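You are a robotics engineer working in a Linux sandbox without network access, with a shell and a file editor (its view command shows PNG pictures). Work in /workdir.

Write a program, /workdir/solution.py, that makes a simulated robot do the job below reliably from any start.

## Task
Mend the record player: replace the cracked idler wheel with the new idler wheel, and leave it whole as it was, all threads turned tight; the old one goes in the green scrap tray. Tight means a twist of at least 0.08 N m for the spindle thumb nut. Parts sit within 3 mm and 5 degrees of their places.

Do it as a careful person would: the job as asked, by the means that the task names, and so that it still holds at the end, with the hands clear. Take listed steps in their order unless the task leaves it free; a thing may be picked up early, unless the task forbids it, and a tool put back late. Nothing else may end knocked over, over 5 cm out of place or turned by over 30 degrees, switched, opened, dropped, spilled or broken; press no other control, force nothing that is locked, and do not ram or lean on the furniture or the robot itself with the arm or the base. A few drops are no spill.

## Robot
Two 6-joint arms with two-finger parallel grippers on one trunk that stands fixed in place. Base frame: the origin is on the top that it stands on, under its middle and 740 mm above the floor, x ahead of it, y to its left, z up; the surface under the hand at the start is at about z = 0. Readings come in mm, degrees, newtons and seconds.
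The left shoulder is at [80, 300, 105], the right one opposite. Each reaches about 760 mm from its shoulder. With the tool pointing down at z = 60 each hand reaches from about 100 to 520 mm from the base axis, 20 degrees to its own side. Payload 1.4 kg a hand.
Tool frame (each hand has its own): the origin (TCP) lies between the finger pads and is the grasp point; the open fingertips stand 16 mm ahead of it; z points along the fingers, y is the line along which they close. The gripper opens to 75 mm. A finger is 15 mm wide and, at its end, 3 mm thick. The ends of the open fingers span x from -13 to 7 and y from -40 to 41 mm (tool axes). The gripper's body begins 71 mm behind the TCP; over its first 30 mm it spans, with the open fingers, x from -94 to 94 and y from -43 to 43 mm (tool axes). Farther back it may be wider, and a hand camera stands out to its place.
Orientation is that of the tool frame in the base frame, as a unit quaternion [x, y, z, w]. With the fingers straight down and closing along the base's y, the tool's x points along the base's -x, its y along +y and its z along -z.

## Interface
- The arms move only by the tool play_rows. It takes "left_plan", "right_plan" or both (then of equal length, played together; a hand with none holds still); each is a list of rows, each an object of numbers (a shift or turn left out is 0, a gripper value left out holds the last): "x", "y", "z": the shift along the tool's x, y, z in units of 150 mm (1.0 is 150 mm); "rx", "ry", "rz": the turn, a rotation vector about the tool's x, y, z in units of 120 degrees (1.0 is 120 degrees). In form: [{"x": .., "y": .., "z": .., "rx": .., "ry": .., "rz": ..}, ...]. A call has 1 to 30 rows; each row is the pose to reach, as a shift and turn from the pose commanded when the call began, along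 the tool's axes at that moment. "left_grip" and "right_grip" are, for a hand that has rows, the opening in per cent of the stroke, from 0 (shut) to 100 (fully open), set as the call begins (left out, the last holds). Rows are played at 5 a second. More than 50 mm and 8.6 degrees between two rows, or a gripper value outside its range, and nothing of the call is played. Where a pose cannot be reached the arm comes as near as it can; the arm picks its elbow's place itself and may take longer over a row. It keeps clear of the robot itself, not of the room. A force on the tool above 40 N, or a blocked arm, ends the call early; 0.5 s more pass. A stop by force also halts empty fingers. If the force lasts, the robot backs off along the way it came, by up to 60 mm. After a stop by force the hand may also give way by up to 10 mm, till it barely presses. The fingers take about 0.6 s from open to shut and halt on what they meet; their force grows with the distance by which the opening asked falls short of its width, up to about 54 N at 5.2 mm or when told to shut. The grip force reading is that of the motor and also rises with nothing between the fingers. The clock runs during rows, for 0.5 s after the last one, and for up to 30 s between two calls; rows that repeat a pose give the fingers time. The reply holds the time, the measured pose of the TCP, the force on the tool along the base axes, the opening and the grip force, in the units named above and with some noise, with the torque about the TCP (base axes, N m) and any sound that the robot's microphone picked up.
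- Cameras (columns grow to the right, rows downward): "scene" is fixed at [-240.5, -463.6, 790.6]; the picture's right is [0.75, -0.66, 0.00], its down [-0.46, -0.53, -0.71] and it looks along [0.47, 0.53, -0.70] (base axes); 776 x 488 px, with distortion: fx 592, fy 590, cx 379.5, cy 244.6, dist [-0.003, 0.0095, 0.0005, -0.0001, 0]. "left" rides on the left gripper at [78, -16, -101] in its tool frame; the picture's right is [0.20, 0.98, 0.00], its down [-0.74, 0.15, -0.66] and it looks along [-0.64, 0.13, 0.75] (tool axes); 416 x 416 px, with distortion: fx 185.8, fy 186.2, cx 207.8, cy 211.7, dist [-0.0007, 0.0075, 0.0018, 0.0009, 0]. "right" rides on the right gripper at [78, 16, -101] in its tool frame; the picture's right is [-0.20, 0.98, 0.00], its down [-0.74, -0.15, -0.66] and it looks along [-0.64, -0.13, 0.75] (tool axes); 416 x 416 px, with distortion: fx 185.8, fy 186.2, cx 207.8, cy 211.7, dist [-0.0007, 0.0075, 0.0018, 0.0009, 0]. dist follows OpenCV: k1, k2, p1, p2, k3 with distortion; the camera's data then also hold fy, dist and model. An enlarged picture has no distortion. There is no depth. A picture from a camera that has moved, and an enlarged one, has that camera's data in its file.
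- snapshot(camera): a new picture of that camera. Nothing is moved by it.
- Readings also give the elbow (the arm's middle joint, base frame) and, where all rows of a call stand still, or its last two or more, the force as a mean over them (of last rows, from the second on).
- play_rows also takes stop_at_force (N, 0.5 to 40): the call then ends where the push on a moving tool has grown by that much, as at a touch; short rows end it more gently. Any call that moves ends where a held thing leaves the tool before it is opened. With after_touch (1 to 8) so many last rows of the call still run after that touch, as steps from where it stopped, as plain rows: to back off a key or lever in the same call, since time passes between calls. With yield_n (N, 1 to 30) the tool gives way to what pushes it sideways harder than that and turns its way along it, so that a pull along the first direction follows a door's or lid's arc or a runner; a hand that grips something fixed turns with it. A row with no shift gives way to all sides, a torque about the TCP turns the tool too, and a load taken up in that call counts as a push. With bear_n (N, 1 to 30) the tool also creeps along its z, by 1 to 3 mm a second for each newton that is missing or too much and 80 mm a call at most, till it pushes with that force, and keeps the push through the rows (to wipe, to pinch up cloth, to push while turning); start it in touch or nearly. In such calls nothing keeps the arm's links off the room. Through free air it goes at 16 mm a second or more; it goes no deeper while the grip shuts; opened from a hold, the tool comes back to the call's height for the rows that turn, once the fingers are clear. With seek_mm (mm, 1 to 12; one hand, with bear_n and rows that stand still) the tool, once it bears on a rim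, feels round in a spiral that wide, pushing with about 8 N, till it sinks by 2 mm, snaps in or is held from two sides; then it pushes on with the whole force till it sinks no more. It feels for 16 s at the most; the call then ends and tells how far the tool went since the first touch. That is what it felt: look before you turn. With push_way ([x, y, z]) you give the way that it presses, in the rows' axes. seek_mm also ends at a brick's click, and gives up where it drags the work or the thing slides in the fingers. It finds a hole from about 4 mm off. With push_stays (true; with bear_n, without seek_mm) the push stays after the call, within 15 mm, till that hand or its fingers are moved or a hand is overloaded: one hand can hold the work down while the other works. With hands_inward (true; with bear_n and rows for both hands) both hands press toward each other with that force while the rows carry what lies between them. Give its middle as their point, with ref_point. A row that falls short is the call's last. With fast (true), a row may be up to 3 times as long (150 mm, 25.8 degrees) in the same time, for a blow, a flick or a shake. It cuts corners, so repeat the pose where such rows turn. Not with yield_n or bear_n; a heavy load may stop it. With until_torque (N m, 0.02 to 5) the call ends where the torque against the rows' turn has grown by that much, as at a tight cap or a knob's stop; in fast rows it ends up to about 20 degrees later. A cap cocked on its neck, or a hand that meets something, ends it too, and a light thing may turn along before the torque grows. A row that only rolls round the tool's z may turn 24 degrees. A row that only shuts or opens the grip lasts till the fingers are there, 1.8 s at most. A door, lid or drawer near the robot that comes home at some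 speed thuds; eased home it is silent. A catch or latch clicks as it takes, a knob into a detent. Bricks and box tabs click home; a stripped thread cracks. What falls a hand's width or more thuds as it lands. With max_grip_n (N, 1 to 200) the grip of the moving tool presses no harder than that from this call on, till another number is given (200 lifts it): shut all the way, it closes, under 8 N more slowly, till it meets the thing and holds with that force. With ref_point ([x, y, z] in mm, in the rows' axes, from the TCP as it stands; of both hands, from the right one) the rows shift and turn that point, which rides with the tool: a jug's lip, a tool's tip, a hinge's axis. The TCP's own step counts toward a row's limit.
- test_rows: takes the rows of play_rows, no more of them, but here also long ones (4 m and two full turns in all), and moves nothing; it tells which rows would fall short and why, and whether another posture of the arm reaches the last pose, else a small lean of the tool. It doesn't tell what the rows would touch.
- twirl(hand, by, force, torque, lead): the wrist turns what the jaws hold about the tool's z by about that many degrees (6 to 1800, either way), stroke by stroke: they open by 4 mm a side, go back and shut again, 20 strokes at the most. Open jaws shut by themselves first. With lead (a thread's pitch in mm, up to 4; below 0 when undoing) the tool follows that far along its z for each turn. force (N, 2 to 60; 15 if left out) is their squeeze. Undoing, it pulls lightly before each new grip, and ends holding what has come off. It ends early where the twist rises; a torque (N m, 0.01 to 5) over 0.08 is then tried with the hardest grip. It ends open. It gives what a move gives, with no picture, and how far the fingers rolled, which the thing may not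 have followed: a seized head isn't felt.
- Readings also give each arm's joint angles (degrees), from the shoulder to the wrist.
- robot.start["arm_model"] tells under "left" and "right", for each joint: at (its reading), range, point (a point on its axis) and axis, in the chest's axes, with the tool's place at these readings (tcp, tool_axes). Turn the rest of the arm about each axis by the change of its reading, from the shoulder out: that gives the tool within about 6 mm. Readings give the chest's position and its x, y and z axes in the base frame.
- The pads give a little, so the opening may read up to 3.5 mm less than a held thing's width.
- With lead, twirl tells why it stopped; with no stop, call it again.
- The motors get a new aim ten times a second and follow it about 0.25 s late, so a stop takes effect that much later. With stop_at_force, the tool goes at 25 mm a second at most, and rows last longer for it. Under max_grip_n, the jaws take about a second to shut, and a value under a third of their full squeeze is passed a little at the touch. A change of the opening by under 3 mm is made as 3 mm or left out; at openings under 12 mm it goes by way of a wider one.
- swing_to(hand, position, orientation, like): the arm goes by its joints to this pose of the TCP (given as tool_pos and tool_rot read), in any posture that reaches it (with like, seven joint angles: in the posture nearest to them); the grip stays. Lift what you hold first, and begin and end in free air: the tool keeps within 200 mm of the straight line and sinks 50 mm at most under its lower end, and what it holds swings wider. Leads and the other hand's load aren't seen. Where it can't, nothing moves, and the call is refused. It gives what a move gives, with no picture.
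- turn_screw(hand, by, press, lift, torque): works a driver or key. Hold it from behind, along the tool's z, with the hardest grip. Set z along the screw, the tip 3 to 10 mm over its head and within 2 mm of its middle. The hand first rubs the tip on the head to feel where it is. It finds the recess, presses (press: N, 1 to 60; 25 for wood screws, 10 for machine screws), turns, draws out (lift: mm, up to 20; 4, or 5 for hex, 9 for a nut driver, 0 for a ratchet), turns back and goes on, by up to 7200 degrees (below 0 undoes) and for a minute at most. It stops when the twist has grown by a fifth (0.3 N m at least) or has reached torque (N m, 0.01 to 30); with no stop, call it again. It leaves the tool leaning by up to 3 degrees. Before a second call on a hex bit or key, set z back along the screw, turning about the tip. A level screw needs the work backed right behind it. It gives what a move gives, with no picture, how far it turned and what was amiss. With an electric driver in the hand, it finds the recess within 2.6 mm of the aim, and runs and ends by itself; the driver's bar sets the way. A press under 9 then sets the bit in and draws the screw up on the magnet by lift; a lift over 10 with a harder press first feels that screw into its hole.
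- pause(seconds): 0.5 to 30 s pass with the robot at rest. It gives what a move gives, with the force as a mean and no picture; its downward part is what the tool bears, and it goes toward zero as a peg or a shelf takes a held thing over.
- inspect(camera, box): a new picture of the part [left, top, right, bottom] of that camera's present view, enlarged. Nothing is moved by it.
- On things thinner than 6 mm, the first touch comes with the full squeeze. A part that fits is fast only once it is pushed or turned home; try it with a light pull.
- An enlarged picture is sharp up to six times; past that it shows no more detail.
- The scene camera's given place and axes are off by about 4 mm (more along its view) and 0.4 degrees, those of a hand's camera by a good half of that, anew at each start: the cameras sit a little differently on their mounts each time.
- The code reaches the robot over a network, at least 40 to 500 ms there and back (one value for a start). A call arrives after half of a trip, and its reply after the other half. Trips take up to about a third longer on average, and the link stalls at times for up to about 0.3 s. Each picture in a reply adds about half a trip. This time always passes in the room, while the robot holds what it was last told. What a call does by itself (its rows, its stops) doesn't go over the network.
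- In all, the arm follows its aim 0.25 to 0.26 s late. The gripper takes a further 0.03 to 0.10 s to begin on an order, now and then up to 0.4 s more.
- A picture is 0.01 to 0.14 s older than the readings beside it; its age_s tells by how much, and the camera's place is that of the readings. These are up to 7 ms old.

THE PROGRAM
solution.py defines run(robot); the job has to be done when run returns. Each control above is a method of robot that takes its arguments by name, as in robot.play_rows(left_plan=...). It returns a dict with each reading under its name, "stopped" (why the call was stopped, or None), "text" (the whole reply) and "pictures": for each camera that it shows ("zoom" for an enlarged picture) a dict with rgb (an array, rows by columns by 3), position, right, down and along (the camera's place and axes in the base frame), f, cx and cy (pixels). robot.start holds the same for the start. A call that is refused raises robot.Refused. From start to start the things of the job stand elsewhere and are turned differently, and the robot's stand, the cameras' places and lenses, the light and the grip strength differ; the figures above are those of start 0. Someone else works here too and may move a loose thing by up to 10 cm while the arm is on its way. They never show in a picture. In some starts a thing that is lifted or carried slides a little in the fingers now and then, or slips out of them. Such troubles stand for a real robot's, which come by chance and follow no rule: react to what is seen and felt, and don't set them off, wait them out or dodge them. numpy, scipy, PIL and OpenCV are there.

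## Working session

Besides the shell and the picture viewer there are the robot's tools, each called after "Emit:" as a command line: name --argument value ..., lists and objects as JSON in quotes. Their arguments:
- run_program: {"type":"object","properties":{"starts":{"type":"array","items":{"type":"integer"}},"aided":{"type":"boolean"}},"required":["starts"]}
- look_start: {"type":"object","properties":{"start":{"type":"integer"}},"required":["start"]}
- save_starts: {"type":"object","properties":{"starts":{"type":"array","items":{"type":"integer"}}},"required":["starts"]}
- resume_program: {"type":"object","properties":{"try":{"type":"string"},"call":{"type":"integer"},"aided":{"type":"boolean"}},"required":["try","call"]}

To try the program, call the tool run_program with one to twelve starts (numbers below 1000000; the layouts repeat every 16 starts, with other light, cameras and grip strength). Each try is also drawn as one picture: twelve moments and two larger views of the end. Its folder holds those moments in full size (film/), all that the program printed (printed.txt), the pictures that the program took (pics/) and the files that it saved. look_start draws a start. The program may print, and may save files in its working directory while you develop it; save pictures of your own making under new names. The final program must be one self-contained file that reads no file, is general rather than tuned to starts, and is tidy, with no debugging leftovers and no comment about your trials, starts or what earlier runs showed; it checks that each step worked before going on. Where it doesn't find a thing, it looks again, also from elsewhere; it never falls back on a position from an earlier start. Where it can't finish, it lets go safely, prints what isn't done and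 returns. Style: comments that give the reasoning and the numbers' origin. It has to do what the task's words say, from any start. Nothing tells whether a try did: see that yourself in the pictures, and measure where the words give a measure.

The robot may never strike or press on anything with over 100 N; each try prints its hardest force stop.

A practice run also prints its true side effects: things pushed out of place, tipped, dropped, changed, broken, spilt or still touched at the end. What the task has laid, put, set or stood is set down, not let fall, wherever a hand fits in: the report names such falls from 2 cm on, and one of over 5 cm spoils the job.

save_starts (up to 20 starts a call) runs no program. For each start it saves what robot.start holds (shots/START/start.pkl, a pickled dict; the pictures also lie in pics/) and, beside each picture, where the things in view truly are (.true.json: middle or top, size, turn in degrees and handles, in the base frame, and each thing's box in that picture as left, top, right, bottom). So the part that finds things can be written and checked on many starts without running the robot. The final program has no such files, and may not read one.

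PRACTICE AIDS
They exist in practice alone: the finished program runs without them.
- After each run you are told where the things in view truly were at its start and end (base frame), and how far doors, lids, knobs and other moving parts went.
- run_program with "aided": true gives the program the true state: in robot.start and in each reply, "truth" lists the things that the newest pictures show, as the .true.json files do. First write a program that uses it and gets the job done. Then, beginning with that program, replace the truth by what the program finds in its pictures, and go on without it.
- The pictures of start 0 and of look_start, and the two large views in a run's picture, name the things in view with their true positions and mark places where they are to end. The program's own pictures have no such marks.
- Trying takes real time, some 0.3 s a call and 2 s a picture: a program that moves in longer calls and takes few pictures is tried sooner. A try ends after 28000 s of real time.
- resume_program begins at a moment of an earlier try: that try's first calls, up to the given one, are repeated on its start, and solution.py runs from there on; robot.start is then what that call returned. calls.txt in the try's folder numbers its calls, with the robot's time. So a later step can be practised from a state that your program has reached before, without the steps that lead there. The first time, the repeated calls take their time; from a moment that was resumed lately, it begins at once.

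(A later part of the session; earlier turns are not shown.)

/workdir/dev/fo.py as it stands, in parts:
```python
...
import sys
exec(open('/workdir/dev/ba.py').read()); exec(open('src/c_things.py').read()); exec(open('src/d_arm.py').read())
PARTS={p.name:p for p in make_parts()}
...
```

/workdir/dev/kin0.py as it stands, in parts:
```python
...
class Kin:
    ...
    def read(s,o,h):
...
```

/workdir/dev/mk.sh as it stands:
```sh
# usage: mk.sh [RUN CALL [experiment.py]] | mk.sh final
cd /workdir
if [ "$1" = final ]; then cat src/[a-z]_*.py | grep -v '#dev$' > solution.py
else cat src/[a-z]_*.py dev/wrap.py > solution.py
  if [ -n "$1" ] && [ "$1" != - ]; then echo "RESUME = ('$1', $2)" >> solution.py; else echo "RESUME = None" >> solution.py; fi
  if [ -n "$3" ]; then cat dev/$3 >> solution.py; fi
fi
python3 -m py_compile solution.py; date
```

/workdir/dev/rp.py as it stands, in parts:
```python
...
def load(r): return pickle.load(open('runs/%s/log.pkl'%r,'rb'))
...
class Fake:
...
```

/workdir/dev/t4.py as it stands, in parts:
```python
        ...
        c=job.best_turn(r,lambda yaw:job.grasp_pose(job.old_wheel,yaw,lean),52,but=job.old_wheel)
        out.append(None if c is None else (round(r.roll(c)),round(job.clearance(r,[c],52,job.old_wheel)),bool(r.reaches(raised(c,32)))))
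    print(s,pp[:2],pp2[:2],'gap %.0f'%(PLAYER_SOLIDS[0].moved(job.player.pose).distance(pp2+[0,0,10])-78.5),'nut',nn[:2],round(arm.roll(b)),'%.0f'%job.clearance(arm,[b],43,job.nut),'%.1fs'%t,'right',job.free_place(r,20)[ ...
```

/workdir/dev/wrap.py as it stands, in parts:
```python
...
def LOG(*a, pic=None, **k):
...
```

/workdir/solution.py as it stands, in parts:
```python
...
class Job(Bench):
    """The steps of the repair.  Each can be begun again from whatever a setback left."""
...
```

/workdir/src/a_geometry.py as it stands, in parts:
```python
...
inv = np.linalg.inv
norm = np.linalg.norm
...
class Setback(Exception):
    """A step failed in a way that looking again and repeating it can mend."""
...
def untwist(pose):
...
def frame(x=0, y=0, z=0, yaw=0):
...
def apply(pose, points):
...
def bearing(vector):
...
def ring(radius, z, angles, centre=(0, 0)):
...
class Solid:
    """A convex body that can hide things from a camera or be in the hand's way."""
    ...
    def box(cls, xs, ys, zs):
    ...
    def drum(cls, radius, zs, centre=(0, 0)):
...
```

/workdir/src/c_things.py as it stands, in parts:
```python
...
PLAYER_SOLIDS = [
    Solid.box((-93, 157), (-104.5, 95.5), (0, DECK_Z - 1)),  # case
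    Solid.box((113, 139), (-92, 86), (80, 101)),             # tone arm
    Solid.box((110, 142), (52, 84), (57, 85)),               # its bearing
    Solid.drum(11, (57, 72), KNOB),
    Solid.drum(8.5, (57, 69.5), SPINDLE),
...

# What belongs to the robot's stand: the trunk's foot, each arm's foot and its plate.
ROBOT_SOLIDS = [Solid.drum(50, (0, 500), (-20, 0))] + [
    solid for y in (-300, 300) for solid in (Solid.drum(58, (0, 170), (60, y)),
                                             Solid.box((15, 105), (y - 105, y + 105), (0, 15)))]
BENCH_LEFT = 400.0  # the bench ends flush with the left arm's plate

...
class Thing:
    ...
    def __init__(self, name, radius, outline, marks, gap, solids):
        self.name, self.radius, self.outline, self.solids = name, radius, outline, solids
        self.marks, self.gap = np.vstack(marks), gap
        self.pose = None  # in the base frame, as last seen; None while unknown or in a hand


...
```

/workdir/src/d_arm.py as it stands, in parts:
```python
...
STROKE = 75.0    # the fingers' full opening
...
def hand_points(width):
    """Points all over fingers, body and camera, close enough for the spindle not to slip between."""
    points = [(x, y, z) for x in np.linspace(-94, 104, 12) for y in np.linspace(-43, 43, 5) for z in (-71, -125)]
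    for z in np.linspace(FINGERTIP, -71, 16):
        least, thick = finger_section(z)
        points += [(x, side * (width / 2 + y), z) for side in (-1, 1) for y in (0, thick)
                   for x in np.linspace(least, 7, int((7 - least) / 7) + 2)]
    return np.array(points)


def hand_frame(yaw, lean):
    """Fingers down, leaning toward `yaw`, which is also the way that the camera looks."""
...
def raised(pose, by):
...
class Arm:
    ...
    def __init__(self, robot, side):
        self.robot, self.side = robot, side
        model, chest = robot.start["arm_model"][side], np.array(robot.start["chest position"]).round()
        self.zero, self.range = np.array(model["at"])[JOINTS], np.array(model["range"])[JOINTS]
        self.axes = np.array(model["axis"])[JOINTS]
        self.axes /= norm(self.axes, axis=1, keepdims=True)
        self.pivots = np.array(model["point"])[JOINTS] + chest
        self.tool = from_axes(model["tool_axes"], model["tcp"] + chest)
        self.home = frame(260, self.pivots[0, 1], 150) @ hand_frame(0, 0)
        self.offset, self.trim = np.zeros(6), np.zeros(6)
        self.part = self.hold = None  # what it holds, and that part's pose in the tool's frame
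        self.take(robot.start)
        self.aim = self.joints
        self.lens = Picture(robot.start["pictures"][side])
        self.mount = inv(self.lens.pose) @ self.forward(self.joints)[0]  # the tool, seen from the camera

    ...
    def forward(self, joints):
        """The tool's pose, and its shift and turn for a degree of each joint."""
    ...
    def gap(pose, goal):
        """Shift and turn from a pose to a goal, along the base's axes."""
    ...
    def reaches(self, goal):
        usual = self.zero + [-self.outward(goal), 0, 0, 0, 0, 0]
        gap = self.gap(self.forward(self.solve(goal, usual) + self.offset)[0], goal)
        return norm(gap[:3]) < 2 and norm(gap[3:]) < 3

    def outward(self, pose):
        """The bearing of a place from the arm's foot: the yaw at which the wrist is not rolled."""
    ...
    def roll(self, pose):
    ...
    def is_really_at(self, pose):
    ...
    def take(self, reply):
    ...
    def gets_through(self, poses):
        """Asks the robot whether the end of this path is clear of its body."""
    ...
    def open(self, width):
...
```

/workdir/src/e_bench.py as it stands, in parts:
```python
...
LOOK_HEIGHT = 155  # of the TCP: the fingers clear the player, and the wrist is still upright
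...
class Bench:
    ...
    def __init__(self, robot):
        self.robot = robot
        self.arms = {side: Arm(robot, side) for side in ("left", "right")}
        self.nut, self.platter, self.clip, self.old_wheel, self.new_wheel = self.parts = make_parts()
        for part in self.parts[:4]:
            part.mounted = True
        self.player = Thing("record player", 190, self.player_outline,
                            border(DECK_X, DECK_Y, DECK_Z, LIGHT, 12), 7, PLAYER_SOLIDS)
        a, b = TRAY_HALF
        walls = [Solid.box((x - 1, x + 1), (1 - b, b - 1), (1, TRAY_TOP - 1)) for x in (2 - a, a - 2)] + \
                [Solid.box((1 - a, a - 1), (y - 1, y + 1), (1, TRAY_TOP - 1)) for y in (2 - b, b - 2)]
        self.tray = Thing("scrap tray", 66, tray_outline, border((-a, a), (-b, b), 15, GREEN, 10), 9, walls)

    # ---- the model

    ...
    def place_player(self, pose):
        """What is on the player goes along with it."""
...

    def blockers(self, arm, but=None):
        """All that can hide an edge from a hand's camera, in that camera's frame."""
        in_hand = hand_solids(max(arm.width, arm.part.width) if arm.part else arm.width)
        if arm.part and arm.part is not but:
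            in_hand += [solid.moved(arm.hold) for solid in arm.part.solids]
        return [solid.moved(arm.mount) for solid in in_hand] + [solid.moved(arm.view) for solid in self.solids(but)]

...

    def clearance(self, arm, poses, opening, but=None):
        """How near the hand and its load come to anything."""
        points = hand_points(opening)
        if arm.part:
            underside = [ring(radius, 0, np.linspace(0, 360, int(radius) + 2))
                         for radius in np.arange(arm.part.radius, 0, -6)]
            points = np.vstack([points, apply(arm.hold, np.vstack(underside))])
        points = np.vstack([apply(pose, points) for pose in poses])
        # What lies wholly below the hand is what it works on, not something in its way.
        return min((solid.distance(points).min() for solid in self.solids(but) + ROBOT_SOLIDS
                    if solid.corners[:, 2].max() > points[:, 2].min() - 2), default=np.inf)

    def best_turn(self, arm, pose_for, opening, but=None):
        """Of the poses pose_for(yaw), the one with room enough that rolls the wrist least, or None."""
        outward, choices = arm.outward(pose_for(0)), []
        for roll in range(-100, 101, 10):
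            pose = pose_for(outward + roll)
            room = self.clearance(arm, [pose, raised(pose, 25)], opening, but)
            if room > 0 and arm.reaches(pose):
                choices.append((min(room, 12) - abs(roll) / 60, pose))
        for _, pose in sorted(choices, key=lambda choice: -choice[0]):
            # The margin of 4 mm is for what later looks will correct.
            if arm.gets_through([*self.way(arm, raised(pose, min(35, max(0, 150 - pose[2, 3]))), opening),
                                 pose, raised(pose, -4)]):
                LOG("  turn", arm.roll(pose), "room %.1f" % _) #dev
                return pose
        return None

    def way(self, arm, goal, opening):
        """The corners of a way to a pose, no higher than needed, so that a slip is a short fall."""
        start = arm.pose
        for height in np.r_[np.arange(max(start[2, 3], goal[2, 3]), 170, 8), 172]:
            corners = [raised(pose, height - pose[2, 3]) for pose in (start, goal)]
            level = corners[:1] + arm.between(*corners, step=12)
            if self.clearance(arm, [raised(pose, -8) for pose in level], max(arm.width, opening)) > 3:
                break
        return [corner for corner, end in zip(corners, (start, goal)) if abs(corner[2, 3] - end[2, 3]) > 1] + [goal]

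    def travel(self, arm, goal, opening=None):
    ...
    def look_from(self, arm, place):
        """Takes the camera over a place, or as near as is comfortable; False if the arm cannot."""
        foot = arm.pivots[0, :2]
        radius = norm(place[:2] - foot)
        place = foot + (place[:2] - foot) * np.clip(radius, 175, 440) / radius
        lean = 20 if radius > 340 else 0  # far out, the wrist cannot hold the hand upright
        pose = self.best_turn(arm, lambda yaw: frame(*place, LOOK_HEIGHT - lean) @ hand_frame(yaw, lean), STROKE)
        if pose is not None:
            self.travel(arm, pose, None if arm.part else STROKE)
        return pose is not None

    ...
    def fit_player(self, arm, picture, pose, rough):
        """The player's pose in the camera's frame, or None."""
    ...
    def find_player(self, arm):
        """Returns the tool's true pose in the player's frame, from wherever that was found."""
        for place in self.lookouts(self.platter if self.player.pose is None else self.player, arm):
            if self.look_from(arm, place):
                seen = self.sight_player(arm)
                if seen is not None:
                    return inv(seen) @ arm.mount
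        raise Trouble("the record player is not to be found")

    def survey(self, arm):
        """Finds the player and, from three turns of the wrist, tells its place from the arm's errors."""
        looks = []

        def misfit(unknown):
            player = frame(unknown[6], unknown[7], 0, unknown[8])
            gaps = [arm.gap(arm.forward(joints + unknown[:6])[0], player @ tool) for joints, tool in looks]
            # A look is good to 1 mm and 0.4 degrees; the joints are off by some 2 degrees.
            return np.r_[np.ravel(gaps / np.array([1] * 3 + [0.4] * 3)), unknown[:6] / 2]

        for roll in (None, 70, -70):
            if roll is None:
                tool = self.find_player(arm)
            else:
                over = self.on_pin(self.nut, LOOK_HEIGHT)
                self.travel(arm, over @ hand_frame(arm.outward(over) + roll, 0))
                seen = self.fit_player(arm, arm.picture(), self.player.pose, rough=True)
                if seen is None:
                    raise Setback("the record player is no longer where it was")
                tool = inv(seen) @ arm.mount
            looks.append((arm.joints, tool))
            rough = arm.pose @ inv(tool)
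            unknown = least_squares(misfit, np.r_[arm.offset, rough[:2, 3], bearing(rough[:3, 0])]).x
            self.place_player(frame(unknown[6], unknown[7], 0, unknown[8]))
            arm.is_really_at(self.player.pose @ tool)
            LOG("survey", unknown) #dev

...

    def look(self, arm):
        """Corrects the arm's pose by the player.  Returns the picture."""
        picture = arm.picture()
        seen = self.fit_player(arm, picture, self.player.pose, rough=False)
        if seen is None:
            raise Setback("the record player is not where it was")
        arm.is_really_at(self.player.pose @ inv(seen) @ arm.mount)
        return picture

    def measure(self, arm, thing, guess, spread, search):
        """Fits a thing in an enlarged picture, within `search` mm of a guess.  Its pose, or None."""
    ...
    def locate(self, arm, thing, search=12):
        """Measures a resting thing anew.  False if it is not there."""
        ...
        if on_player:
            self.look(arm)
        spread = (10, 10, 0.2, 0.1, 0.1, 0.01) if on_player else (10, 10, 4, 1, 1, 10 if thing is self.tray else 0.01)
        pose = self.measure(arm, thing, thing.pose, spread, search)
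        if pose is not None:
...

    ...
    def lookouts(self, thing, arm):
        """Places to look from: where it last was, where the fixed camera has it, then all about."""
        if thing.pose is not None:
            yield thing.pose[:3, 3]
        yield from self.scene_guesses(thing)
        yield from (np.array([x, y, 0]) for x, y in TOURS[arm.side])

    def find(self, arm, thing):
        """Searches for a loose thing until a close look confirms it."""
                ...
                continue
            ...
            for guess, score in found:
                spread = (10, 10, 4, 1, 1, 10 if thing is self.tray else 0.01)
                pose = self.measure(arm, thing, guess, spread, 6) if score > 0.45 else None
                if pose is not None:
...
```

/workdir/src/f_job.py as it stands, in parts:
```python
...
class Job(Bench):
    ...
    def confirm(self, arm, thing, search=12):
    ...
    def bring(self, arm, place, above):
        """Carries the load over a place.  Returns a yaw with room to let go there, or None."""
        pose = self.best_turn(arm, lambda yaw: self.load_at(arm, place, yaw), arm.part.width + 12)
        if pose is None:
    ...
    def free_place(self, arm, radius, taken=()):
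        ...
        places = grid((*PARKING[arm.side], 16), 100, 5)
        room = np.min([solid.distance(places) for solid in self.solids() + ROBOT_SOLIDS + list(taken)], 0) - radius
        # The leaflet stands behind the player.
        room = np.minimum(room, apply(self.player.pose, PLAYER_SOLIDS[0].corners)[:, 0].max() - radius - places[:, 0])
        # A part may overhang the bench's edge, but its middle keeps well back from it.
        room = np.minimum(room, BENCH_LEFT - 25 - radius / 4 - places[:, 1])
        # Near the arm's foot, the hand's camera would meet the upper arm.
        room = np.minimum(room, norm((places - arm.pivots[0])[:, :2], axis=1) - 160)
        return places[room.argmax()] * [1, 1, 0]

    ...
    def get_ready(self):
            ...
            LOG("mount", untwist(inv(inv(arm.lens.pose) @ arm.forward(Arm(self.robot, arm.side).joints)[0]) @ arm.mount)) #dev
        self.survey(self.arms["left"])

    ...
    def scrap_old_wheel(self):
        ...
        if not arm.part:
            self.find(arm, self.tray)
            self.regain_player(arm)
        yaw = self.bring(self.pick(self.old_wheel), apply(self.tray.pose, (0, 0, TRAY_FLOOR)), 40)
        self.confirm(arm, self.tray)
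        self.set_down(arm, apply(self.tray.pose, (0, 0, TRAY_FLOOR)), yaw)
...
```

View /workdir/runs/014_start9/film.png

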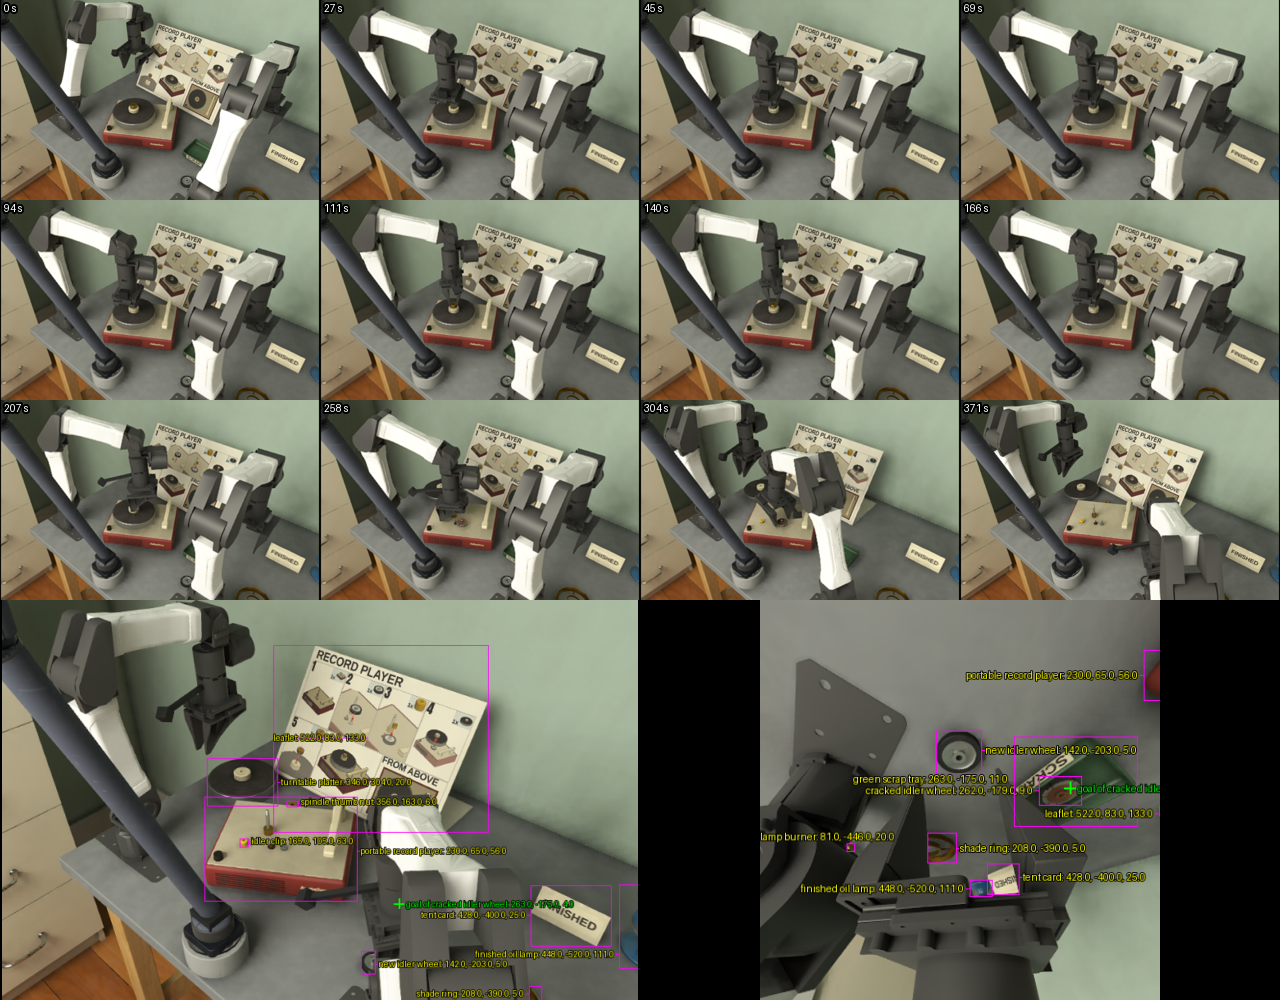

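```bash
cd /workdir && cat > dev/sub.py <<'EOF'
def sub(f,pairs):
    f='/workdir/src/'+f; s=open(f).read()
    for a,b in pairs:
        assert s.count(a)==1,(f,a,s.count(a))
        s=s.replace(a,b)
    open(f,'w').write(s)
EOF
python3 - <<'EOF'
exec(open('dev/sub.py').read())
sub('d_arm.py',[("""    points = [(x, y, z) for x in np.linspace(-94, 104, 12) for y in np.linspace(-43, 43, 5) for z in (-71, -125)]
""","""    points = [(x, y, z) for x in np.linspace(-94, 104, 12) for y in np.linspace(-43, 43, 5)
              for z in (-71 if x < 20 else -82, -125)]
""")])
sub('e_bench.py',[("""    def blockers(self""","""    def obstacles(self, but=None):
        solids = self.solids(but) + ROBOT_SOLIDS
        if self.player.pose is not None:
            # The leaflet stands behind the player and leans back by over 30 degrees; that room is left to it.
            foot = apply(self.player.pose, PLAYER_SOLIDS[0].corners)[:, 0].max() + 10
            solids.append(Solid([(foot + x, y, z) for x, z in ((0, 0), (155, 270), (300, 0)) for y in (-320, 350)]))
        return solids

    def blockers(self"""),
("for solid in self.solids(but) + ROBOT_SOLIDS\n","for solid in self.obstacles(but)\n")])
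sub('f_job.py',[("""self.solids() + ROBOT_SOLIDS + list(taken)], 0) - radius
        # The leaflet stands behind the player.
        room = np.minimum(room, apply(self.player.pose, PLAYER_SOLIDS[0].corners)[:, 0].max() - radius - places[:, 0])
""","""self.obstacles() + list(taken)], 0) - radius
"""),("""        # Near the arm's foot, the hand's camera would meet the upper arm.
        room = np.minimum(room, norm((places - arm.pivots[0])[:, :2], axis=1) - 160)
""","""        # Near the arm's foot or the trunk, the hand would meet the robot itself.
        for centre in (arm.pivots[0, :2], (0, 0)):
            room = np.minimum(room, norm(places[:, :2] - centre, axis=1) - 160)
""")])
EOF
python3 dev/t4.py | cut -c1-100; sh dev/mk.sh
```

```text
0 [255 315] [255 320] gap 48 nut [340 230] 90 8 0.3s right [ 160 -125] [(-10, 11, True), (-20, 9, Tr
1 [245 330] [245 330] gap 28 nut [320 210] 10 13 0.3s right [ 150 -130] [(20, 11, True), (20, 11, Tr
2 [245 330] [240 330] gap 30 nut [340 270] 90 4 0.4s right [ 160 -125] [(0, 12, True), (0, 9, True),
3 [230 340] [230 340] gap 52 nut [290 235] 90 5 0.4s right [ 160 -125] [(-30, 11, True), (-30, 11, T
4 [255 320] [255 320] gap 39 nut [340 230] 80 9 0.3s right [ 160 -125] [(-20, 12, True), (-30, 9, Tr
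5 [260 310] [255 320] gap 52 nut [340 225] 80 12 0.3s right [ 160 -125] [(-10, 11, True), (-10, 10, 
6 [270 300] [270 315] gap 64 nut [215 195] 100 7 0.3s right [ 150 -125] [(10, 11, True), (10, 10, Tr
7 [260 305] [255 320] gap 56 nut [340 230] 80 9 0.4s right [ 140 -130] [(10, 12, True), (0, 9, True)
8 [240 330] [240 330] gap 68 nut [310 235] 100 2 0.3s right [ 165 -135] [(0, 11, True), (-10, 9, Tru
9 [240 335] [240 335] gap 22 nut [325 220] 0 13 0.5s right [ 155 -125] [(20, 11, True), (20, 10, Tru
11 [235 335] [235 335] gap 42 nut [300 220] 90 7 0.5s right [ 165 -130] [(0, 11, True), (0, 11, True
12 [265 310] [255 315] gap 54 nut [340 220] 80 12 0.4s right [ 160 -130] [(0, 12, True), (-10, 9, Tr
13 [230 255] [230 255] gap 17 nut [295 350] 50 11 0.6s right [ 170 -145] [(-10, 11, True), (-10, 11,
14 [235 335] [235 335] gap 21 nut [330 230] 0 13 0.2s right [ 160 -125] [(20, 10, True), (20, 10, Tr
15 [250 320] [250 320] gap 52 nut [315 210] 80 10 0.3s right [ 160 -125] [(-30, 10, True), (-40, 9, 
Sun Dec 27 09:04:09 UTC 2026
```

Emit:
run_program --starts '[0,2,4,9]' --aided true

```text
start 0: the program ran to its end; ended at 280 s after 192 calls; force stops 0; side effects: rp worn is still touched; picture: runs/017_start0/film.png
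truly, at the start (base frame, mm): portable record player middle [259.0, 67.0, 56.0], turned -96.0 degrees; new idler wheel middle [135.0, -215.0, 5.0], turned -92.0 degrees; turntable platter middle [266.0, 98.0, 82.0], turned -96.0 degrees; spindle thumb nut middle [266.0, 98.0, 108.0], turned -96.0 degrees; scrap top [263.0, -175.0, 4.0], turned -90.0 degrees; tent card middle [428.0, -400.0, 25.0], turned -90.0 degrees; green scrap tray middle [263.0, -175.0, 11.0], turned -90.0 degrees; finished oil lamp middle [448.0, -520.0, 111.0], turned -120.0 degrees; shade ring middle [208.0, -390.0, 5.0], turned -70.0 degrees; leaflet middle [521.0, 51.0, 133.0], turned -92.0 degrees
truly, at the end (base frame, mm): portable record player middle [259.0, 67.0, 56.0], turned -96.0 degrees; new idler wheel middle [135.0, -215.0, 5.0], turned -92.0 degrees; turntable platter middle [248.0, 315.0, 20.0], turned -48.0 degrees; idler clip middle [228.0, 142.0, 63.0], turned -65.0 degrees; spindle thumb nut middle [333.0, 226.0, 6.0], turned -48.0 degrees; cracked idler wheel middle [251.0, -145.0, 44.0], turned -153.0 degrees; scrap top [263.0, -175.0, 4.0], turned -90.0 degrees; green scrap tray middle [263.0, -175.0, 11.0], turned -90.0 degrees; shade ring middle [208.0, -390.0, 5.0], turned -70.0 degrees; tent card middle [428.0, -400.0, 25.0], turned -90.0 degrees; leaflet middle [521.0, 51.0, 133.0], turned -92.0 degrees; finished oil lamp middle [448.0, -520.0, 111.0], turned -120.0 degrees
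lf.tray)
    ~~~~~~~~~~~~^^^^^^^^^^^^^^^^
  File "solution.py", line 1010, in confirm
    raise Setback(f"the {thing.name} is not where it was")
<run_path>.Setback: the scrap tray is not where it was

start 2: the program ran to its end; ended at 334 s after 228 calls; force stops 0; side effects: none; picture: runs/017_start2/film.png
truly, at the start (base frame, mm): portable record player middle [250.0, 95.0, 56.0], turned -82.0 degrees; new idler wheel middle [61.0, -89.0, 5.0], turned -78.0 degrees; turntable platter middle [249.0, 128.0, 82.0], turned -82.0 degrees; spindle thumb nut middle [249.0, 128.0, 108.0], turned -82.0 degrees; scrap top [263.0, -175.0, 4.0], turned -90.0 degrees; tent card middle [428.0, -400.0, 25.0], turned -90.0 degrees; green scrap tray middle [263.0, -175.0, 11.0], turned -90.0 degrees; finished oil lamp middle [448.0, -520.0, 111.0], turned -120.0 degrees; shade ring middle [208.0, -390.0, 5.0], turned -70.0 degrees; leaflet middle [506.0, 64.0, 133.0], turned -85.0 degrees; china lamp font middle [178.0, -580.0, 48.0], turned -90.0 degrees; lamp burner middle [81.0, -446.0, 20.0], turned 50.0 degrees
truly, at the end (base frame, mm): portable record player middle [250.0, 95.0, 56.0], turned -82.0 degrees; new idler wheel middle [158.0, -118.0, 5.0], turned -65.0 degrees; turntable platter middle [246.0, 333.0, 20.0], turned -69.0 degrees; idler clip middle [205.0, 159.0, 63.0], turned -68.0 degrees; spindle thumb nut middle [344.0, 273.0, 6.0], turned -2.0 degrees; cracked idler wheel middle [256.0, -177.0, 9.0], turned -141.0 degrees; scrap top [263.0, -175.0, 4.0], turned -90.0 degrees; green scrap tray middle [263.0, -175.0, 11.0], turned -90.0 degrees; shade ring middle [208.0, -390.0, 5.0], turned -70.0 degrees; leaflet middle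 [506.0, 64.0, 133.0], turned -85.0 degrees; tent card middle [428.0, -400.0, 25.0], turned -90.0 degrees
5)
    ~~~~~~~~~~~~~^^^^^^^^^^^^^^^^^^^^^^^^
  File "solution.py", line 1163, in fit_part
    raise Setback(f"the {part.name} needs another grip")
<run_path>.Setback: the new wheel needs another grip

start 4: the program ran to its end; ended at 240 s after 194 calls; force stops 0; side effects: none; picture: runs/017_start4/film.png
truly, at the start (base frame, mm): portable record player middle [249.0, 72.0, 56.0], turned -103.0 degrees; new idler wheel middle [152.0, -244.0, 5.0], turned -78.0 degrees; turntable platter middle [260.0, 103.0, 82.0], turned -103.0 degrees; spindle thumb nut middle [260.0, 103.0, 108.0], turned -103.0 degrees; scrap top [263.0, -175.0, 4.0], turned -90.0 degrees; tent card middle [428.0, -400.0, 25.0], turned -90.0 degrees; green scrap tray middle [263.0, -175.0, 11.0], turned -90.0 degrees; finished oil lamp middle [448.0, -520.0, 111.0], turned -120.0 degrees; shade ring middle [208.0, -390.0, 5.0], turned -70.0 degrees; leaflet middle [501.0, -5.0, 133.0], turned -91.0 degrees; china lamp font middle [178.0, -580.0, 48.0], turned -90.0 degrees; lamp burner middle [81.0, -446.0, 20.0], turned 50.0 degrees
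truly, at the end (base frame, mm): portable record player middle [249.0, 73.0, 56.0], turned -103.0 degrees; new idler wheel middle [152.0, -244.0, 5.0], turned -78.0 degrees; turntable platter middle [266.0, 320.0, 20.0], turned -51.0 degrees; spindle thumb nut middle [348.0, 227.0, 6.0], turned -77.0 degrees; cracked idler wheel middle [256.0, -177.0, 9.0], turned -151.0 degrees; scrap top [263.0, -175.0, 4.0], turned -90.0 degrees; green scrap tray middle [263.0, -175.0, 11.0], turned -90.0 degrees; shade ring middle [208.0, -390.0, 5.0], turned -70.0 degrees; lamp burner middle [81.0, -446.0, 20.0], turned 50.0 degrees; leaflet middle [501.0, -5.0, 133.0], turned -91.0 degrees; tent card middle [428.0, -400.0, 25.0], turned -90.0 degrees; china lamp font middle [178.0, -580.0, 48.0], turned -90.0 degrees
pick
    self.grip(arm, part)
    ~~~~~~~~~^^^^^^^^^^^
  File "solution.py", line 1023, in grip
    raise Trouble(f"the {part.name} is out of reach")
<run_path>.Trouble: the new wheel is out of reach

start 9: the program ran to its end; ended at 377 s after 233 calls; force stops 0; side effects: none; picture: runs/017_start9/film.png
truly, at the start (base frame, mm): portable record player middle [230.0, 65.0, 56.0], turned -59.0 degrees; new idler wheel middle [142.0, -203.0, 5.0], turned -107.0 degrees; turntable platter middle [217.0, 95.0, 82.0], turned -59.0 degrees; spindle thumb nut middle [217.0, 95.0, 108.0], turned -59.0 degrees; scrap top [263.0, -175.0, 4.0], turned -90.0 degrees; tent card middle [428.0, -400.0, 25.0], turned -90.0 degrees; green scrap tray middle [263.0, -175.0, 11.0], turned -90.0 degrees; finished oil lamp middle [448.0, -520.0, 111.0], turned -120.0 degrees; leaflet middle [522.0, 83.0, 133.0], turned -91.0 degrees; shade ring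 middle [208.0, -390.0, 5.0], turned -70.0 degrees
truly, at the end (base frame, mm): portable record player middle [230.0, 65.0, 56.0], turned -59.0 degrees; new idler wheel middle [151.0, -122.0, 5.0], turned 170.0 degrees; turntable platter middle [231.0, 332.0, 20.0], turned -37.0 degrees; idler clip middle [165.0, 104.0, 63.0], turned -59.0 degrees; spindle thumb nut middle [325.0, 224.0, 6.0], turned -83.0 degrees; cracked idler wheel middle [249.0, -180.0, 9.0], turned -143.0 degrees; scrap top [263.0, -176.0, 4.0], turned -90.0 degrees; green scrap tray middle [263.0, -176.0, 11.0], turned -90.0 degrees; shade ring middle [208.0, -390.0, 5.0], turned -70.0 degrees; leaflet middle [522.0, 83.0, 133.0], turned -91.0 degrees; tent card middle [428.0, -400.0, 25.0], turned -90.0 degrees
5)
    ~~~~~~~~~~~~~^^^^^^^^^^^^^^^^^^^^^^^^
  File "solution.py", line 1163, in fit_part
    raise Setback(f"the {part.name} needs another grip")
<run_path>.Setback: the new wheel needs another grip
```

```bash
cd /workdir && cat > dev/lg.sh <<'EOF'
# lg.sh RUN from_call to_call [extra grep -v pattern]
awk -v a=$2 -v b=${3:-99999} '$1+0>=a && $1+0<=b && $2 ~ /s$/' /workdir/runs/$1/log.txt | grep -v "${4:-zzzz}" | sed 's/array//g; s/  */ /g; s/\[ /[/g; s/ \]/]/g; s/share //; s/measure/m/' | cut -c1-${W:-140}
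EOF
sh dev/lg.sh 017_start2 150 999 "player"; echo; sh dev/lg.sh 017_start0 180 999;  echo; sh dev/lg.sh 017_start4 165 999 player
```

```text
151 234s find scrap tray [260.5 -175.5 0.] [(([265., -189., 0.]), 0.67), (([252., -180., 0.]), 0.5), (([238., -189., 0.]), 0.36)]
152 234s m scrap tray 0.99 [-8.55 1.65 0.45 -0.9 0.57 2.14]
153 234s turn 0.0 room 12.0
156 240s turn 0.0 room 12.0
159 246s m cracked wheel 1.00 [-0.44 0.03 -0.06 -0.01 0.01 0.]
162 248s m cracked wheel 1.00 [0.32 -0.19 0.02 -0. 0. -0.]
165 251s m cracked wheel 1.00 [0.07 0.01 0.01 -0. 0. -0.]
165 251s reach [-1.06 0.79 -3.15 -0.05 -0.16 0.04]
168 254s m cracked wheel 1.00 [-0.01 -0.06 0.01 -0.01 0. -0.]
168 254s reach [-0.77 0.06 -0.46 0.01 0.24 0.11]
169 256s shut cracked wheel 38.9
171 256s m cracked wheel 1.00 [-0.07 -0.04 0.02 -0. -0.01 -0.]
171 256s hold [-0.32 -0.13 19.16]
172 260s lifted 30.9 of 28.5 None
173 260s turn -20.013469842008817 room 11.6
175 265s m scrap tray 0.83 [-2.98 13.07 -10.24 -0.27 0.28 -3.79]
176 265s m cracked wheel 1.00 [-0.37 -0.08 0.36 -0.77 0.1 0.]
176 265s hold [-0.48 0.21 18.8] slope 1.1
178 269s press 6.5 behind 6.8 load z 4.3 None [0.2, 0.0, 10.6]
181 274s === CHECKPOINT 5
182 274s scene new wheel [(([55., -88., 0.]), 0.99), (([195., -378., 0.]), 0.47), (([60., 302., 0.]), 0.44)]
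183 274s turn 0.0 room 12.0
185 279s find new wheel [160 -170 0] [(([60., -96., 0.]), 0.99), (([242., -216., 4.]), 0.39), (([283., -218., 4.]), 0.31)]
186 279s m new wheel 1.00 [-1.64 -0.64 -1.27 -0.77 -0.38 -0.]
187 279s turn -40.0 room 11.3
189 285s m new wheel 1.00 [5.91 -5.69 0.65 0.14 0.21 0.]
191 287s m new wheel 1.00 [-0.54 1.22 -0.15 0.08 0.28 0.]
193 289s m new wheel 1.00 [-0.11 0.5 0.25 0.12 -0.03 0.]
193 289s reach [-0.46 1.15 0.83 0.39 0.16 -0.06]
194 291s shut new wheel 38.3
195 291s m new wheel 1.00 [0.94 -0.94 0.12 0.02 0.08 0.]
195 291s hold [-0.95 -0.83 17.5]
196 294s lifted 15.7 of 15.0 None
197 294s turn 0.2857382960036716 room 12.0
199 297s m new wheel 0.99 [-0.04 -0.07 0.06 -0.1 0.04 0.]
199 297s hold [-0.92 -0.8 17.44] slope 0.8
201 300s press 6.5 behind 5.6 load z -0.9 None [1.6, -0.4, 10.6]
205 304s turn 0.0 room 12.0
207 308s find new wheel [155.9 -127.2 0.] [(([159., -132., 0.]), 0.97), (([246., -219., 4.]), 0.41), (([241., -192., 12.]), 0.32)]
208 308s m new wheel 1.00 [-0.9 0.22 0.77 -0.63 -0.3 0.]
209 308s turn 0.0 room 11.6
211 312s m new wheel 1.00 [-2.35 3.2 -1.92 -1.06 0.22 -0.]
213 314s m new wheel 1.00 [-0.37 0.65 0.93 -0.1 -0.15 -0.]
215 316s m new wheel 1.00 [0.35 0.2 0.53 0.05 -0.11 -0.]
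215 316s reach [-0.65 0.35 1.44 0.23 -0.29 0.24]
217 319s m new wheel 1.00 [0.22 -0.11 -0.18 0.01 0.02 0.]
217 319s reach [1.09 0.76 0.51 0.26 0.02 0.05]
218 321s shut new wheel 38.3
219 321s m new wheel 1.00 [0.03 0.53 0.04 0.11 0.01 0.]
219 321s hold [-0.87 -0.71 18.71]
220 323s lifted 15.8 of 15.0 None
221 323s turn 0.2536056356950951 room 12.0
223 326s m new wheel 0.99 [0.02 0.03 -0.02 0.03 0.03 -0.]
223 326s hold [-0.9 -0.72 18.73] slope 0.0
225 330s press 6.5 behind 6.5 load z -0.0 None [0.0, -0.9, 10.7]
228 334s Traceback (most recent call last):

181 267s player right 0.91 [-0.12 -2.57 0.01 -0.11 0.04 0.33]
182 267s m cracked wheel 1.00 [0.05 -0.13 -0.02 -0.01 0.01 0.]
182 267s reach [-0.87 1.71 0.79 0.28 -0.04 0.2]
184 270s player right 0.90 [0.12 -0.59 -0.05 0.15 -0.01 0.05]
185 270s m cracked wheel 1.00 [0.04 0.15 -0.02 -0.01 0.01 0.]
185 270s reach [1.3 0.1 0.83 -0.03 -0.22 -0.11]
186 272s shut cracked wheel 38.9
187 272s player right 0.89 [0.47 -0.18 0.05 0.05 -0.07 -0.03]
188 272s m cracked wheel 0.99 [-0.06 0.04 -0.01 0. 0.01 0.]
188 272s hold [1.11 -1.1 17.97]
189 275s lifted 26.6 of 28.5 None
190 275s turn -40.00540577481854 room 11.3
192 280s m scrap tray 0.09 [2.54 0.04 0.18 -0.01 0.02 1.89]
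192 280s Traceback (most recent call last):

167 211s m cracked wheel 1.00 [-0.01 -0.01 0. -0.01 0.01 0.]
167 211s reach [1.01 1.2 0.49 0.63 -0.08 0.05]
170 213s m cracked wheel 1.00 [0.04 0.13 0. -0. 0.01 0.]
170 213s reach [0.35 0.66 1.27 0.07 -0.03 -0.14]
173 216s m cracked wheel 1.00 [0.01 -0.18 -0. -0.01 0.01 -0.]
173 216s reach [-1.34 -0.42 -1.52 -0.21 0.02 0.15]
176 218s m cracked wheel 1.00 [0.06 0.07 0. -0.01 0.01 -0.]
176 218s reach [-1.07 0.06 -0.99 -0.14 -0.1 0.19]
177 220s shut cracked wheel 39.0
179 220s m cracked wheel 0.83 [0.11 0.11 0.01 -0. -0. -0.]
179 220s hold [-0.24 -0.24 20.18]
180 222s lifted 29.2 of 28.5 None
181 222s turn -30.000007506737376 room 11.5
183 227s m scrap tray 0.80 [-3.42 10.49 -7.85 -0.56 0.29 1.59]
184 227s m cracked wheel 1.00 [-0.4 0.12 0.35 -0.72 0.08 0.]
184 227s hold [-0.39 0.27 19.83] slope 0.9
186 230s press 6.5 behind 6.4 load z 3.9 None [-0.2, -0.6, 10.7]
189 234s === CHECKPOINT 5
190 234s scene new wheel [(([130., -218., 0.]), 0.8), (([182., -352., 0.]), 0.54), (([325., 242., 0.]), 0.5)]
191 234s turn 0.0 room 12.0
193 239s find new wheel [130. -217.5 0.] [(([151., -252., 0.]), 0.98), (([246., -212., 4.]), 0.39), (([256., -186., 12.]), 0.39)]
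194 239s m new wheel 1.00 [-2.34 -0.24 0.6 0.05 0.04 -0.]
194 239s Traceback (most recent call last):
```

```bash
cd /workdir && cat > dev/t5.py <<'EOF'
exec(open('/workdir/dev/rp.py').read())
def looks(r,side):
    L=load(r); job=Job(Fake(L,0,0)); arm=job.arms[side]; out=[]; tr={t['name']:t for t in L['calls'][0][2]['truth']}
    P=frame(*tr['turntable platter']['centre'][:2],0,tr['turntable platter']['yaw']); last=None
    for f in L['fits']:
        n,k,o=L['calls'][f['call']]
        if k.get('camera')!=side or f.get('held'): continue
        j=f['call']
        while side+'_joint angles' not in L['calls'][j][2]: j-=1
        if j==last: continue
        arm.take(L['calls'][j][2])
        if f['tag'].startswith('player'): tool=P@inv(f['T'])@f['mount']; nm='P'
        elif f['name']=='new wheel' and norm((inv(f['view'])@f['T'])[:2,3]-tr['new idler wheel']['centre'][:2])<25:
            W=inv(f['view'])@f['T']; tool=frame(*tr['new idler wheel']['centre'][:2],0,bearing(W[:3,0]))@inv(f['T'])@f['mount']; nm='W'
        elif f['name']=='scrap tray':
            W=inv(f['view'])@f['T']; y=bearing(W[:3,0]); tool=frame(263,-175,0,90*np.sign(y))@inv(f['T'])@f['mount']; nm='T'
        else: continue
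        last=j; out.append((nm,f['call'],arm.joints,tool))
    return arm,out
for r in ('017_start2','017_start9','017_start4'):
    arm,O=looks(r,'right')
    def res(x,O): return np.array([arm.gap(arm.forward(j+x)[0],t) for _,_,j,t in O])
    OP=[o for o in O if o[0]=='P']
    x=least_squares(lambda x:np.r_[(res(x,OP[:2])/[1,1,1,.4,.4,.4]).ravel(),x/2],np.zeros(6)).x
    print(r,x)
    for o,g in zip(O,res(x,O)):
        if o[0]!='P' or o is OP[-1]: print(' ',o[0],o[1],o[3][:3,3].round(),'%.0f'%arm.roll(o[3]),g)
EOF
python3 dev/t5.py; sh dev/lg.sh 017_start9 150 999 "player" | grep -i "tray\|press\|turn"
```

```text
017_start2 [ 1.91 -0.67  1.03 -3.2   1.53  3.72]
  T 152 [ 265. -165.  153.] -3 [ 1.28 -0.53  3.16  0.58  2.63 -0.27]
  P 170 [216.  85.  80.] 2 [ 0.28 -2.15 -0.34  0.21  0.47 -0.35]
  T 175 [ 265. -188.   73.] -17 [-1.67 -1.41  3.78  0.75 -0.19  0.27]
  W 186 [ 171. -154.  156.] -0 [-7.14 -1.35  2.61  1.24  0.34 -1.44]
  W 189 [ 54. -85.  48.] -41 [-7.62  4.6   2.02  0.51  0.26 -1.39]
  W 191 [ 61. -90.  32.] -39 [-7.52  3.87  1.97  0.44  0.01 -1.38]
  W 193 [ 61. -90.  19.] -39 [-7.43  3.62  1.99  0.3   0.02 -1.38]
  W 195 [ 60. -90.  17.] -39 [-8.4   4.57  1.9   0.26 -0.07 -1.38]
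017_start9 [ 1.52  0.37 -0.01 -1.03  2.3  -0.89]
  T 150 [ 181. -159.  160.] 6 [ 8.7   1.29  5.44  1.25  3.81 -0.21]
  P 168 [204.  42.  79.] 20 [ 0.79 -1.83 -0.    0.13  0.08 -0.37]
  T 173 [ 258. -178.   64.] -29 [ 7.08  2.21  2.04  0.09 -0.34  0.36]
  W 184 [ 162. -152.  154.] -3 [-3.82  3.2  -0.    0.48 -0.39 -0.92]
  W 196 [ 143. -206.   49.] -63 [-3.56  3.06  0.92  0.58 -0.8  -0.92]
  W 198 [ 141. -205.   30.] -64 [-2.97  2.29  0.86  0.75 -1.04 -0.92]
  W 200 [ 142. -204.   18.] -64 [-2.66  1.36  0.95  0.67 -1.14 -0.92]
  W 202 [ 141. -203.   18.] -64 [-2.74  1.94  0.85  0.66 -1.17 -0.92]
017_start4 [ 1.31 -0.68  1.16 -2.26  0.57 -0.95]
  T 154 [ 249. -149.  153.] 2 [ 3.55  2.61  3.07  0.33  2.12 -0.63]
  P 178 [214.  75.  81.] -19 [ 0.14 -1.34  0.16  0.24 -0.1  -0.15]
  T 183 [ 264. -189.   69.] -29 [ 1.3   0.41  4.    0.68 -0.54 -0.07]
  W 194 [ 175. -157.  155.] -2 [-4.37  3.84  2.35  0.69 -0.31 -0.13]
150 251s m scrap tray 0.91 [-1.66 -4.08 -1.51 -0.47 -1.54 -2.16]
151 251s turn -2.842170943040401e-14 room 12.0
154 258s turn 20.0 room 11.7
171 280s turn -29.997684329730987 room 11.5
173 285s m scrap tray 0.72 [2.09 1.19 -3.62 0.07 0.34 0.88]
176 290s press 6.5 behind 5.6 load z 3.1 None [-1.6, 1.5, 7.6]
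181 295s turn 0.0 room 12.0
194 301s turn -60.0 room 5.0
204 322s turn 50.26404929156297 room 8.1
208 334s press 6.5 behind 11.2 load z 4.7 None [-2.1, 0.1, 14.8]
212 338s turn 0.0 room 12.0
216 343s turn -100.0 room 9.3
226 361s turn 50.002338588841496 room 10.7
230 372s press 6.5 behind 7.1 load z 0.6 None [-0.4, 0.9, 13.1]
```

```bash
cd /workdir && python3 - <<'EOF'
exec(open('/workdir/dev/rp.py').read())
L=load('014_start9'); job=Job(Fake(L,0,0)); arm=job.arms['right']
for r in (175,250,300,350,400,440):
    print(r,[ (lean,[max([z for z in range(60,260,5) if arm.reaches(frame(60,-300,0,60)@frame(r,0,z)@hand_frame(roll,lean))] or [0]) for roll in (0,50,-50,90)]) for lean in (0,10,20)])
EOF
```

```text
175 [(0, [180, 175, 175, 0]), (10, [210, 195, 195, 0]), (20, [245, 210, 210, 0])]
250 [(0, [185, 185, 185, 0]), (10, [225, 210, 210, 0]), (20, [255, 235, 235, 0])]
300 [(0, [175, 180, 180, 0]), (10, [220, 210, 210, 0]), (20, [255, 235, 235, 0])]
350 [(0, [160, 165, 165, 0]), (10, [210, 200, 200, 0]), (20, [255, 230, 230, 0])]
400 [(0, [125, 140, 140, 0]), (10, [185, 175, 175, 0]), (20, [240, 210, 210, 0])]
440 [(0, [85, 105, 105, 0]), (10, [155, 145, 145, 0]), (20, [215, 190, 190, 0])]
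```

```bash
cd /workdir && python3 - <<'EOF'
exec(open('dev/sub.py').read())
sub('d_arm.py',[("usual = self.zero + [-self.outward(goal), 0, 0, 0, 0, 0]","usual = self.zero + [self.outward(goal) * self.axes[0, 2], 0, 0, 0, 0, 0]")])
sub('c_things.py',[("""# What belongs to the robot's stand: the trunk's foot, each arm's foot and its plate.
ROBOT_SOLIDS = [Solid.drum(50, (0, 500), (-20, 0))] + [
    solid for y in (-300, 300) for solid in (Solid.drum(58, (0, 170), (60, y)),
                                             Solid.box((15, 105), (y - 105, y + 105), (0, 15)))]
""","""# The robot keeps clear of itself; these are the trunk's foot and the plates that its arms stand on.
STAND_SOLIDS = [Solid.drum(50, (0, 60), (-20, 0))] + [Solid.box((15, 105), (y - 105, y + 105), (0, 15))
                                                     for y in (-300, 300)]
""")])
s=open('src/e_bench.py').read()
a=s.index('    def survey('); b=s.index('    def look(self')
s=s[:a]+'''    def survey(self):
        """Finds the player and, from three looks with each hand, tells its place from the arms' errors."""
        looks = []

        def misfit(unknown):
            offsets = dict(zip(self.arms.values(), unknown[3:].reshape(2, 6)))
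            gaps = [arm.gap(arm.forward(joints + offsets[arm])[0], frame(*unknown[:2], 0, unknown[2]) @ tool)
                    for arm, joints, tool in looks]
            # A look is good to 1 mm and 0.4 degrees; the joints are off by some 2 degrees.
            return np.r_[np.ravel(gaps / np.array([1] * 3 + [0.4] * 3)), unknown[3:] / 2]

        for side, rolls, lean in (("left", (70, -70), 0), ("right", (-55, 45), 15)):
            arm = self.arms[side]
            for roll in (None, *rolls):
                if roll is None:
                    tool = self.find_player(arm)
                    over = frame(*arm.pose[:2, 3], LOOK_HEIGHT)
                else:
                    self.travel(arm, over @ hand_frame(arm.outward(over) + roll, lean))
                    tool = self.look(arm, rough=True)
                looks.append((arm, arm.joints, tool))
                rough = arm.pose @ inv(tool)
                solved = least_squares(misfit, np.r_[rough[:2, 3], bearing(rough[:3, 0]), np.zeros(12)])
                self.place_player(frame(*solved.x[:2], 0, solved.x[2]))
                arm.is_really_at(self.player.pose @ tool)
                LOG("survey", solved.x, "worst %.1f" % np.abs(solved.fun).max()) #dev
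            self.travel(arm, arm.home)
        if np.abs(solved.fun).max() > 6:
            raise Setback("the record player moved between the looks")
        for arm, offset in zip(self.arms.values(), solved.x[3:].reshape(2, 6)):
            arm.offset = arm.surveyed = offset

    def regain_player(self, arm):
        """Looks for the player anew."""
        arm.offset = arm.surveyed
        tool = self.find_player(arm)
        pose = arm.pose @ inv(tool)
        moved = untwist(inv(self.player.pose) @ pose)
        # Up to 6 mm and 2 degrees may be the arm's own error; beyond that the player was moved.
        if norm(moved[:2]) > 6 or abs(moved[5]) > 2:
            self.place_player(frame(*pose[:2, 3], 0, bearing(pose[:3, 0])))
        arm.is_really_at(self.player.pose @ tool)

'''+s[b:]
open('src/e_bench.py','w').write(s)
sub('e_bench.py',[
("self.solids(but) + ROBOT_SOLIDS","self.solids(but) + STAND_SOLIDS"),
('''    def look(self, arm):
        """Corrects the arm's pose by the player.  Returns the picture."""
        picture = arm.picture()
        seen = self.fit_player(arm, picture, self.player.pose, rough=False)
''','''    def look(self, arm, rough=False):
        """Corrects the arm's pose by the player.  Returns the tool's pose in the player's frame."""
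        seen = self.fit_player(arm, arm.picture(), self.player.pose, rough)
'''),
("        return picture\n","        return inv(seen) @ arm.mount\n"),
('''    def clearance(self, arm, poses, opening, but=None):
        """How near the hand and its load come to anything."""
        points = hand_points(opening)
        if arm.part:
            underside = [ring(radius, 0, np.linspace(0, 360, int(radius) + 2))
                         for radius in np.arange(arm.part.radius, 0, -6)]
            points = np.vstack([points, apply(arm.hold, np.vstack(underside))])
        points = np.vstack([apply(pose, points) for pose in poses])
''','''    def clearance(self, points, poses, but=None):
        """How near to anything these points come, which ride with the tool."""
        points = np.vstack([apply(pose, points) for pose in poses])
'''),
("self.clearance(arm, [pose, raised(pose, 25)], opening, but)","self.clearance(hand_points(opening), [pose, raised(pose, 25)], but)"),
('''            # The margin of 4 mm is for what later looks will correct.
            if arm.gets_through([*self.way(arm, raised(pose, min(35, max(0, 150 - pose[2, 3]))), opening),
                                 pose, raised(pose, -4)]):
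''','''            # The margin, 4 mm down and 4 mm toward the arm's foot, is for what later looks will correct.
            margin = frame(*ring(-4, -4, [outward])[0]) @ pose
            if arm.gets_through([*self.way(arm, raised(pose, np.clip(150 - pose[2, 3], 0, 30)), opening), pose, margin]):
'''),
('''        start = arm.pose
        for height''','''        start, points = arm.pose, hand_points(max(arm.width, opening))
        if arm.part:
            underside = [ring(radius, 0, np.linspace(0, 360, int(radius) + 2))
                         for radius in np.arange(arm.part.radius, 0, -5)]
            points = np.vstack([points, apply(arm.hold, np.vstack(underside))])
        for height'''),
("self.clearance(arm, [raised(pose, -8) for pose in level], max(arm.width, opening)) > 3","self.clearance(points, [raised(pose, -9) for pose in level]) > 3"),
('''np.clip(radius, 175, 440) / radius
        lean = 20 if radius > 340 else 0  # far out, the wrist cannot hold the hand upright
        pose = self.best_turn(arm, lambda yaw: frame(*place, LOOK_HEIGHT - lean) @ hand_frame(yaw, lean), STROKE)
''','''np.clip(radius, 175, 410) / radius
        lean = 15 if radius > 340 else 0  # far out, the wrist cannot hold the hand upright
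        pose = self.best_turn(arm, lambda yaw: frame(*place, LOOK_HEIGHT) @ hand_frame(yaw, lean), STROKE)
'''),
("(10, 10, 4, 1, 1, 10 if thing is self.tray else 0.01)\n        pose = self.measure(arm, thing, thing.pose","thing.freedom\n        pose = self.measure(arm, thing, thing.pose"),
('''                spread = (10, 10, 4, 1, 1, 10 if thing is self.tray else 0.01)
                pose = self.measure(arm, thing, guess, spread, 6)''','''                pose = self.measure(arm, thing, guess, thing.freedom, 6)'''),
("GREEN, 10), 9, walls)\n","GREEN, 10), 9, walls)\n        self.tray.freedom = (10, 10, 3, 0.1, 0.1, 10)  # its rim alone tells no slope\n"),
('''        if thing.pose is not None:
            yield thing.pose[:3, 3]
        yield from self.scene''','''        if thing.pose is not None:
            yield thing.pose[:3, 3]
        yield from self.scene'''),
])
sub('c_things.py',[("        self.pose = None  # in","        self.freedom = (10, 10, 4, 1, 1, 0.01)  # how far from its guessed pose on the bench it may seem\n        self.pose = None  # in")])
sub('d_arm.py',[("self.offset, self.trim = np.zeros(6), np.zeros(6)","self.offset = self.surveyed = self.trim = np.zeros(6)")])
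sub('f_job.py',[('self.survey(self.arms["left"])','self.survey()'),
("            self.find(arm, self.tray)\n            self.regain_player(arm)\n","            self.find(arm, self.tray)\n"),
("self.confirm(arm, self.tray)","self.confirm(arm, self.tray, search=25)"),
("""        pose = self.best_turn(arm, lambda yaw: self.load_at""","""        arm.offset = arm.surveyed  # what the last look added to that holds only where it was taken
        pose = self.best_turn(arm, lambda yaw: self.load_at"""),
])
EOF
sed -i 's/job.clearance(arm,\[b\],43,job.nut)/job.clearance(hand_points(43),[b],job.nut)/; s/job.clearance(r,\[c\],52,job.old_wheel)/job.clearance(hand_points(52),[c],job.old_wheel)/' dev/t4.py; python3 dev/t4.py | cut -c1-150 | head -4; sh dev/mk.sh
```

```text
0 [255 315] [255 320] gap 48 nut [340 230] 90 8 0.2s right [ 160 -125] [(-10, 11, True), (-20, 9, True), (60, 7, True)]
1 [245 330] [245 330] gap 28 nut [320 210] 10 13 0.3s right [ 150 -130] [(20, 11, True), (20, 11, True), (20, 11, False)]
2 [245 330] [240 330] gap 30 nut [340 270] 90 4 0.3s right [ 160 -125] [(0, 12, True), (0, 9, True), (70, 7, True)]
3 [230 340] [230 340] gap 52 nut [290 235] 90 5 0.3s right [ 160 -125] [(-30, 11, True), (-30, 11, True), (-40, 7, False)]
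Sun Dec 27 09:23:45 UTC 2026
```

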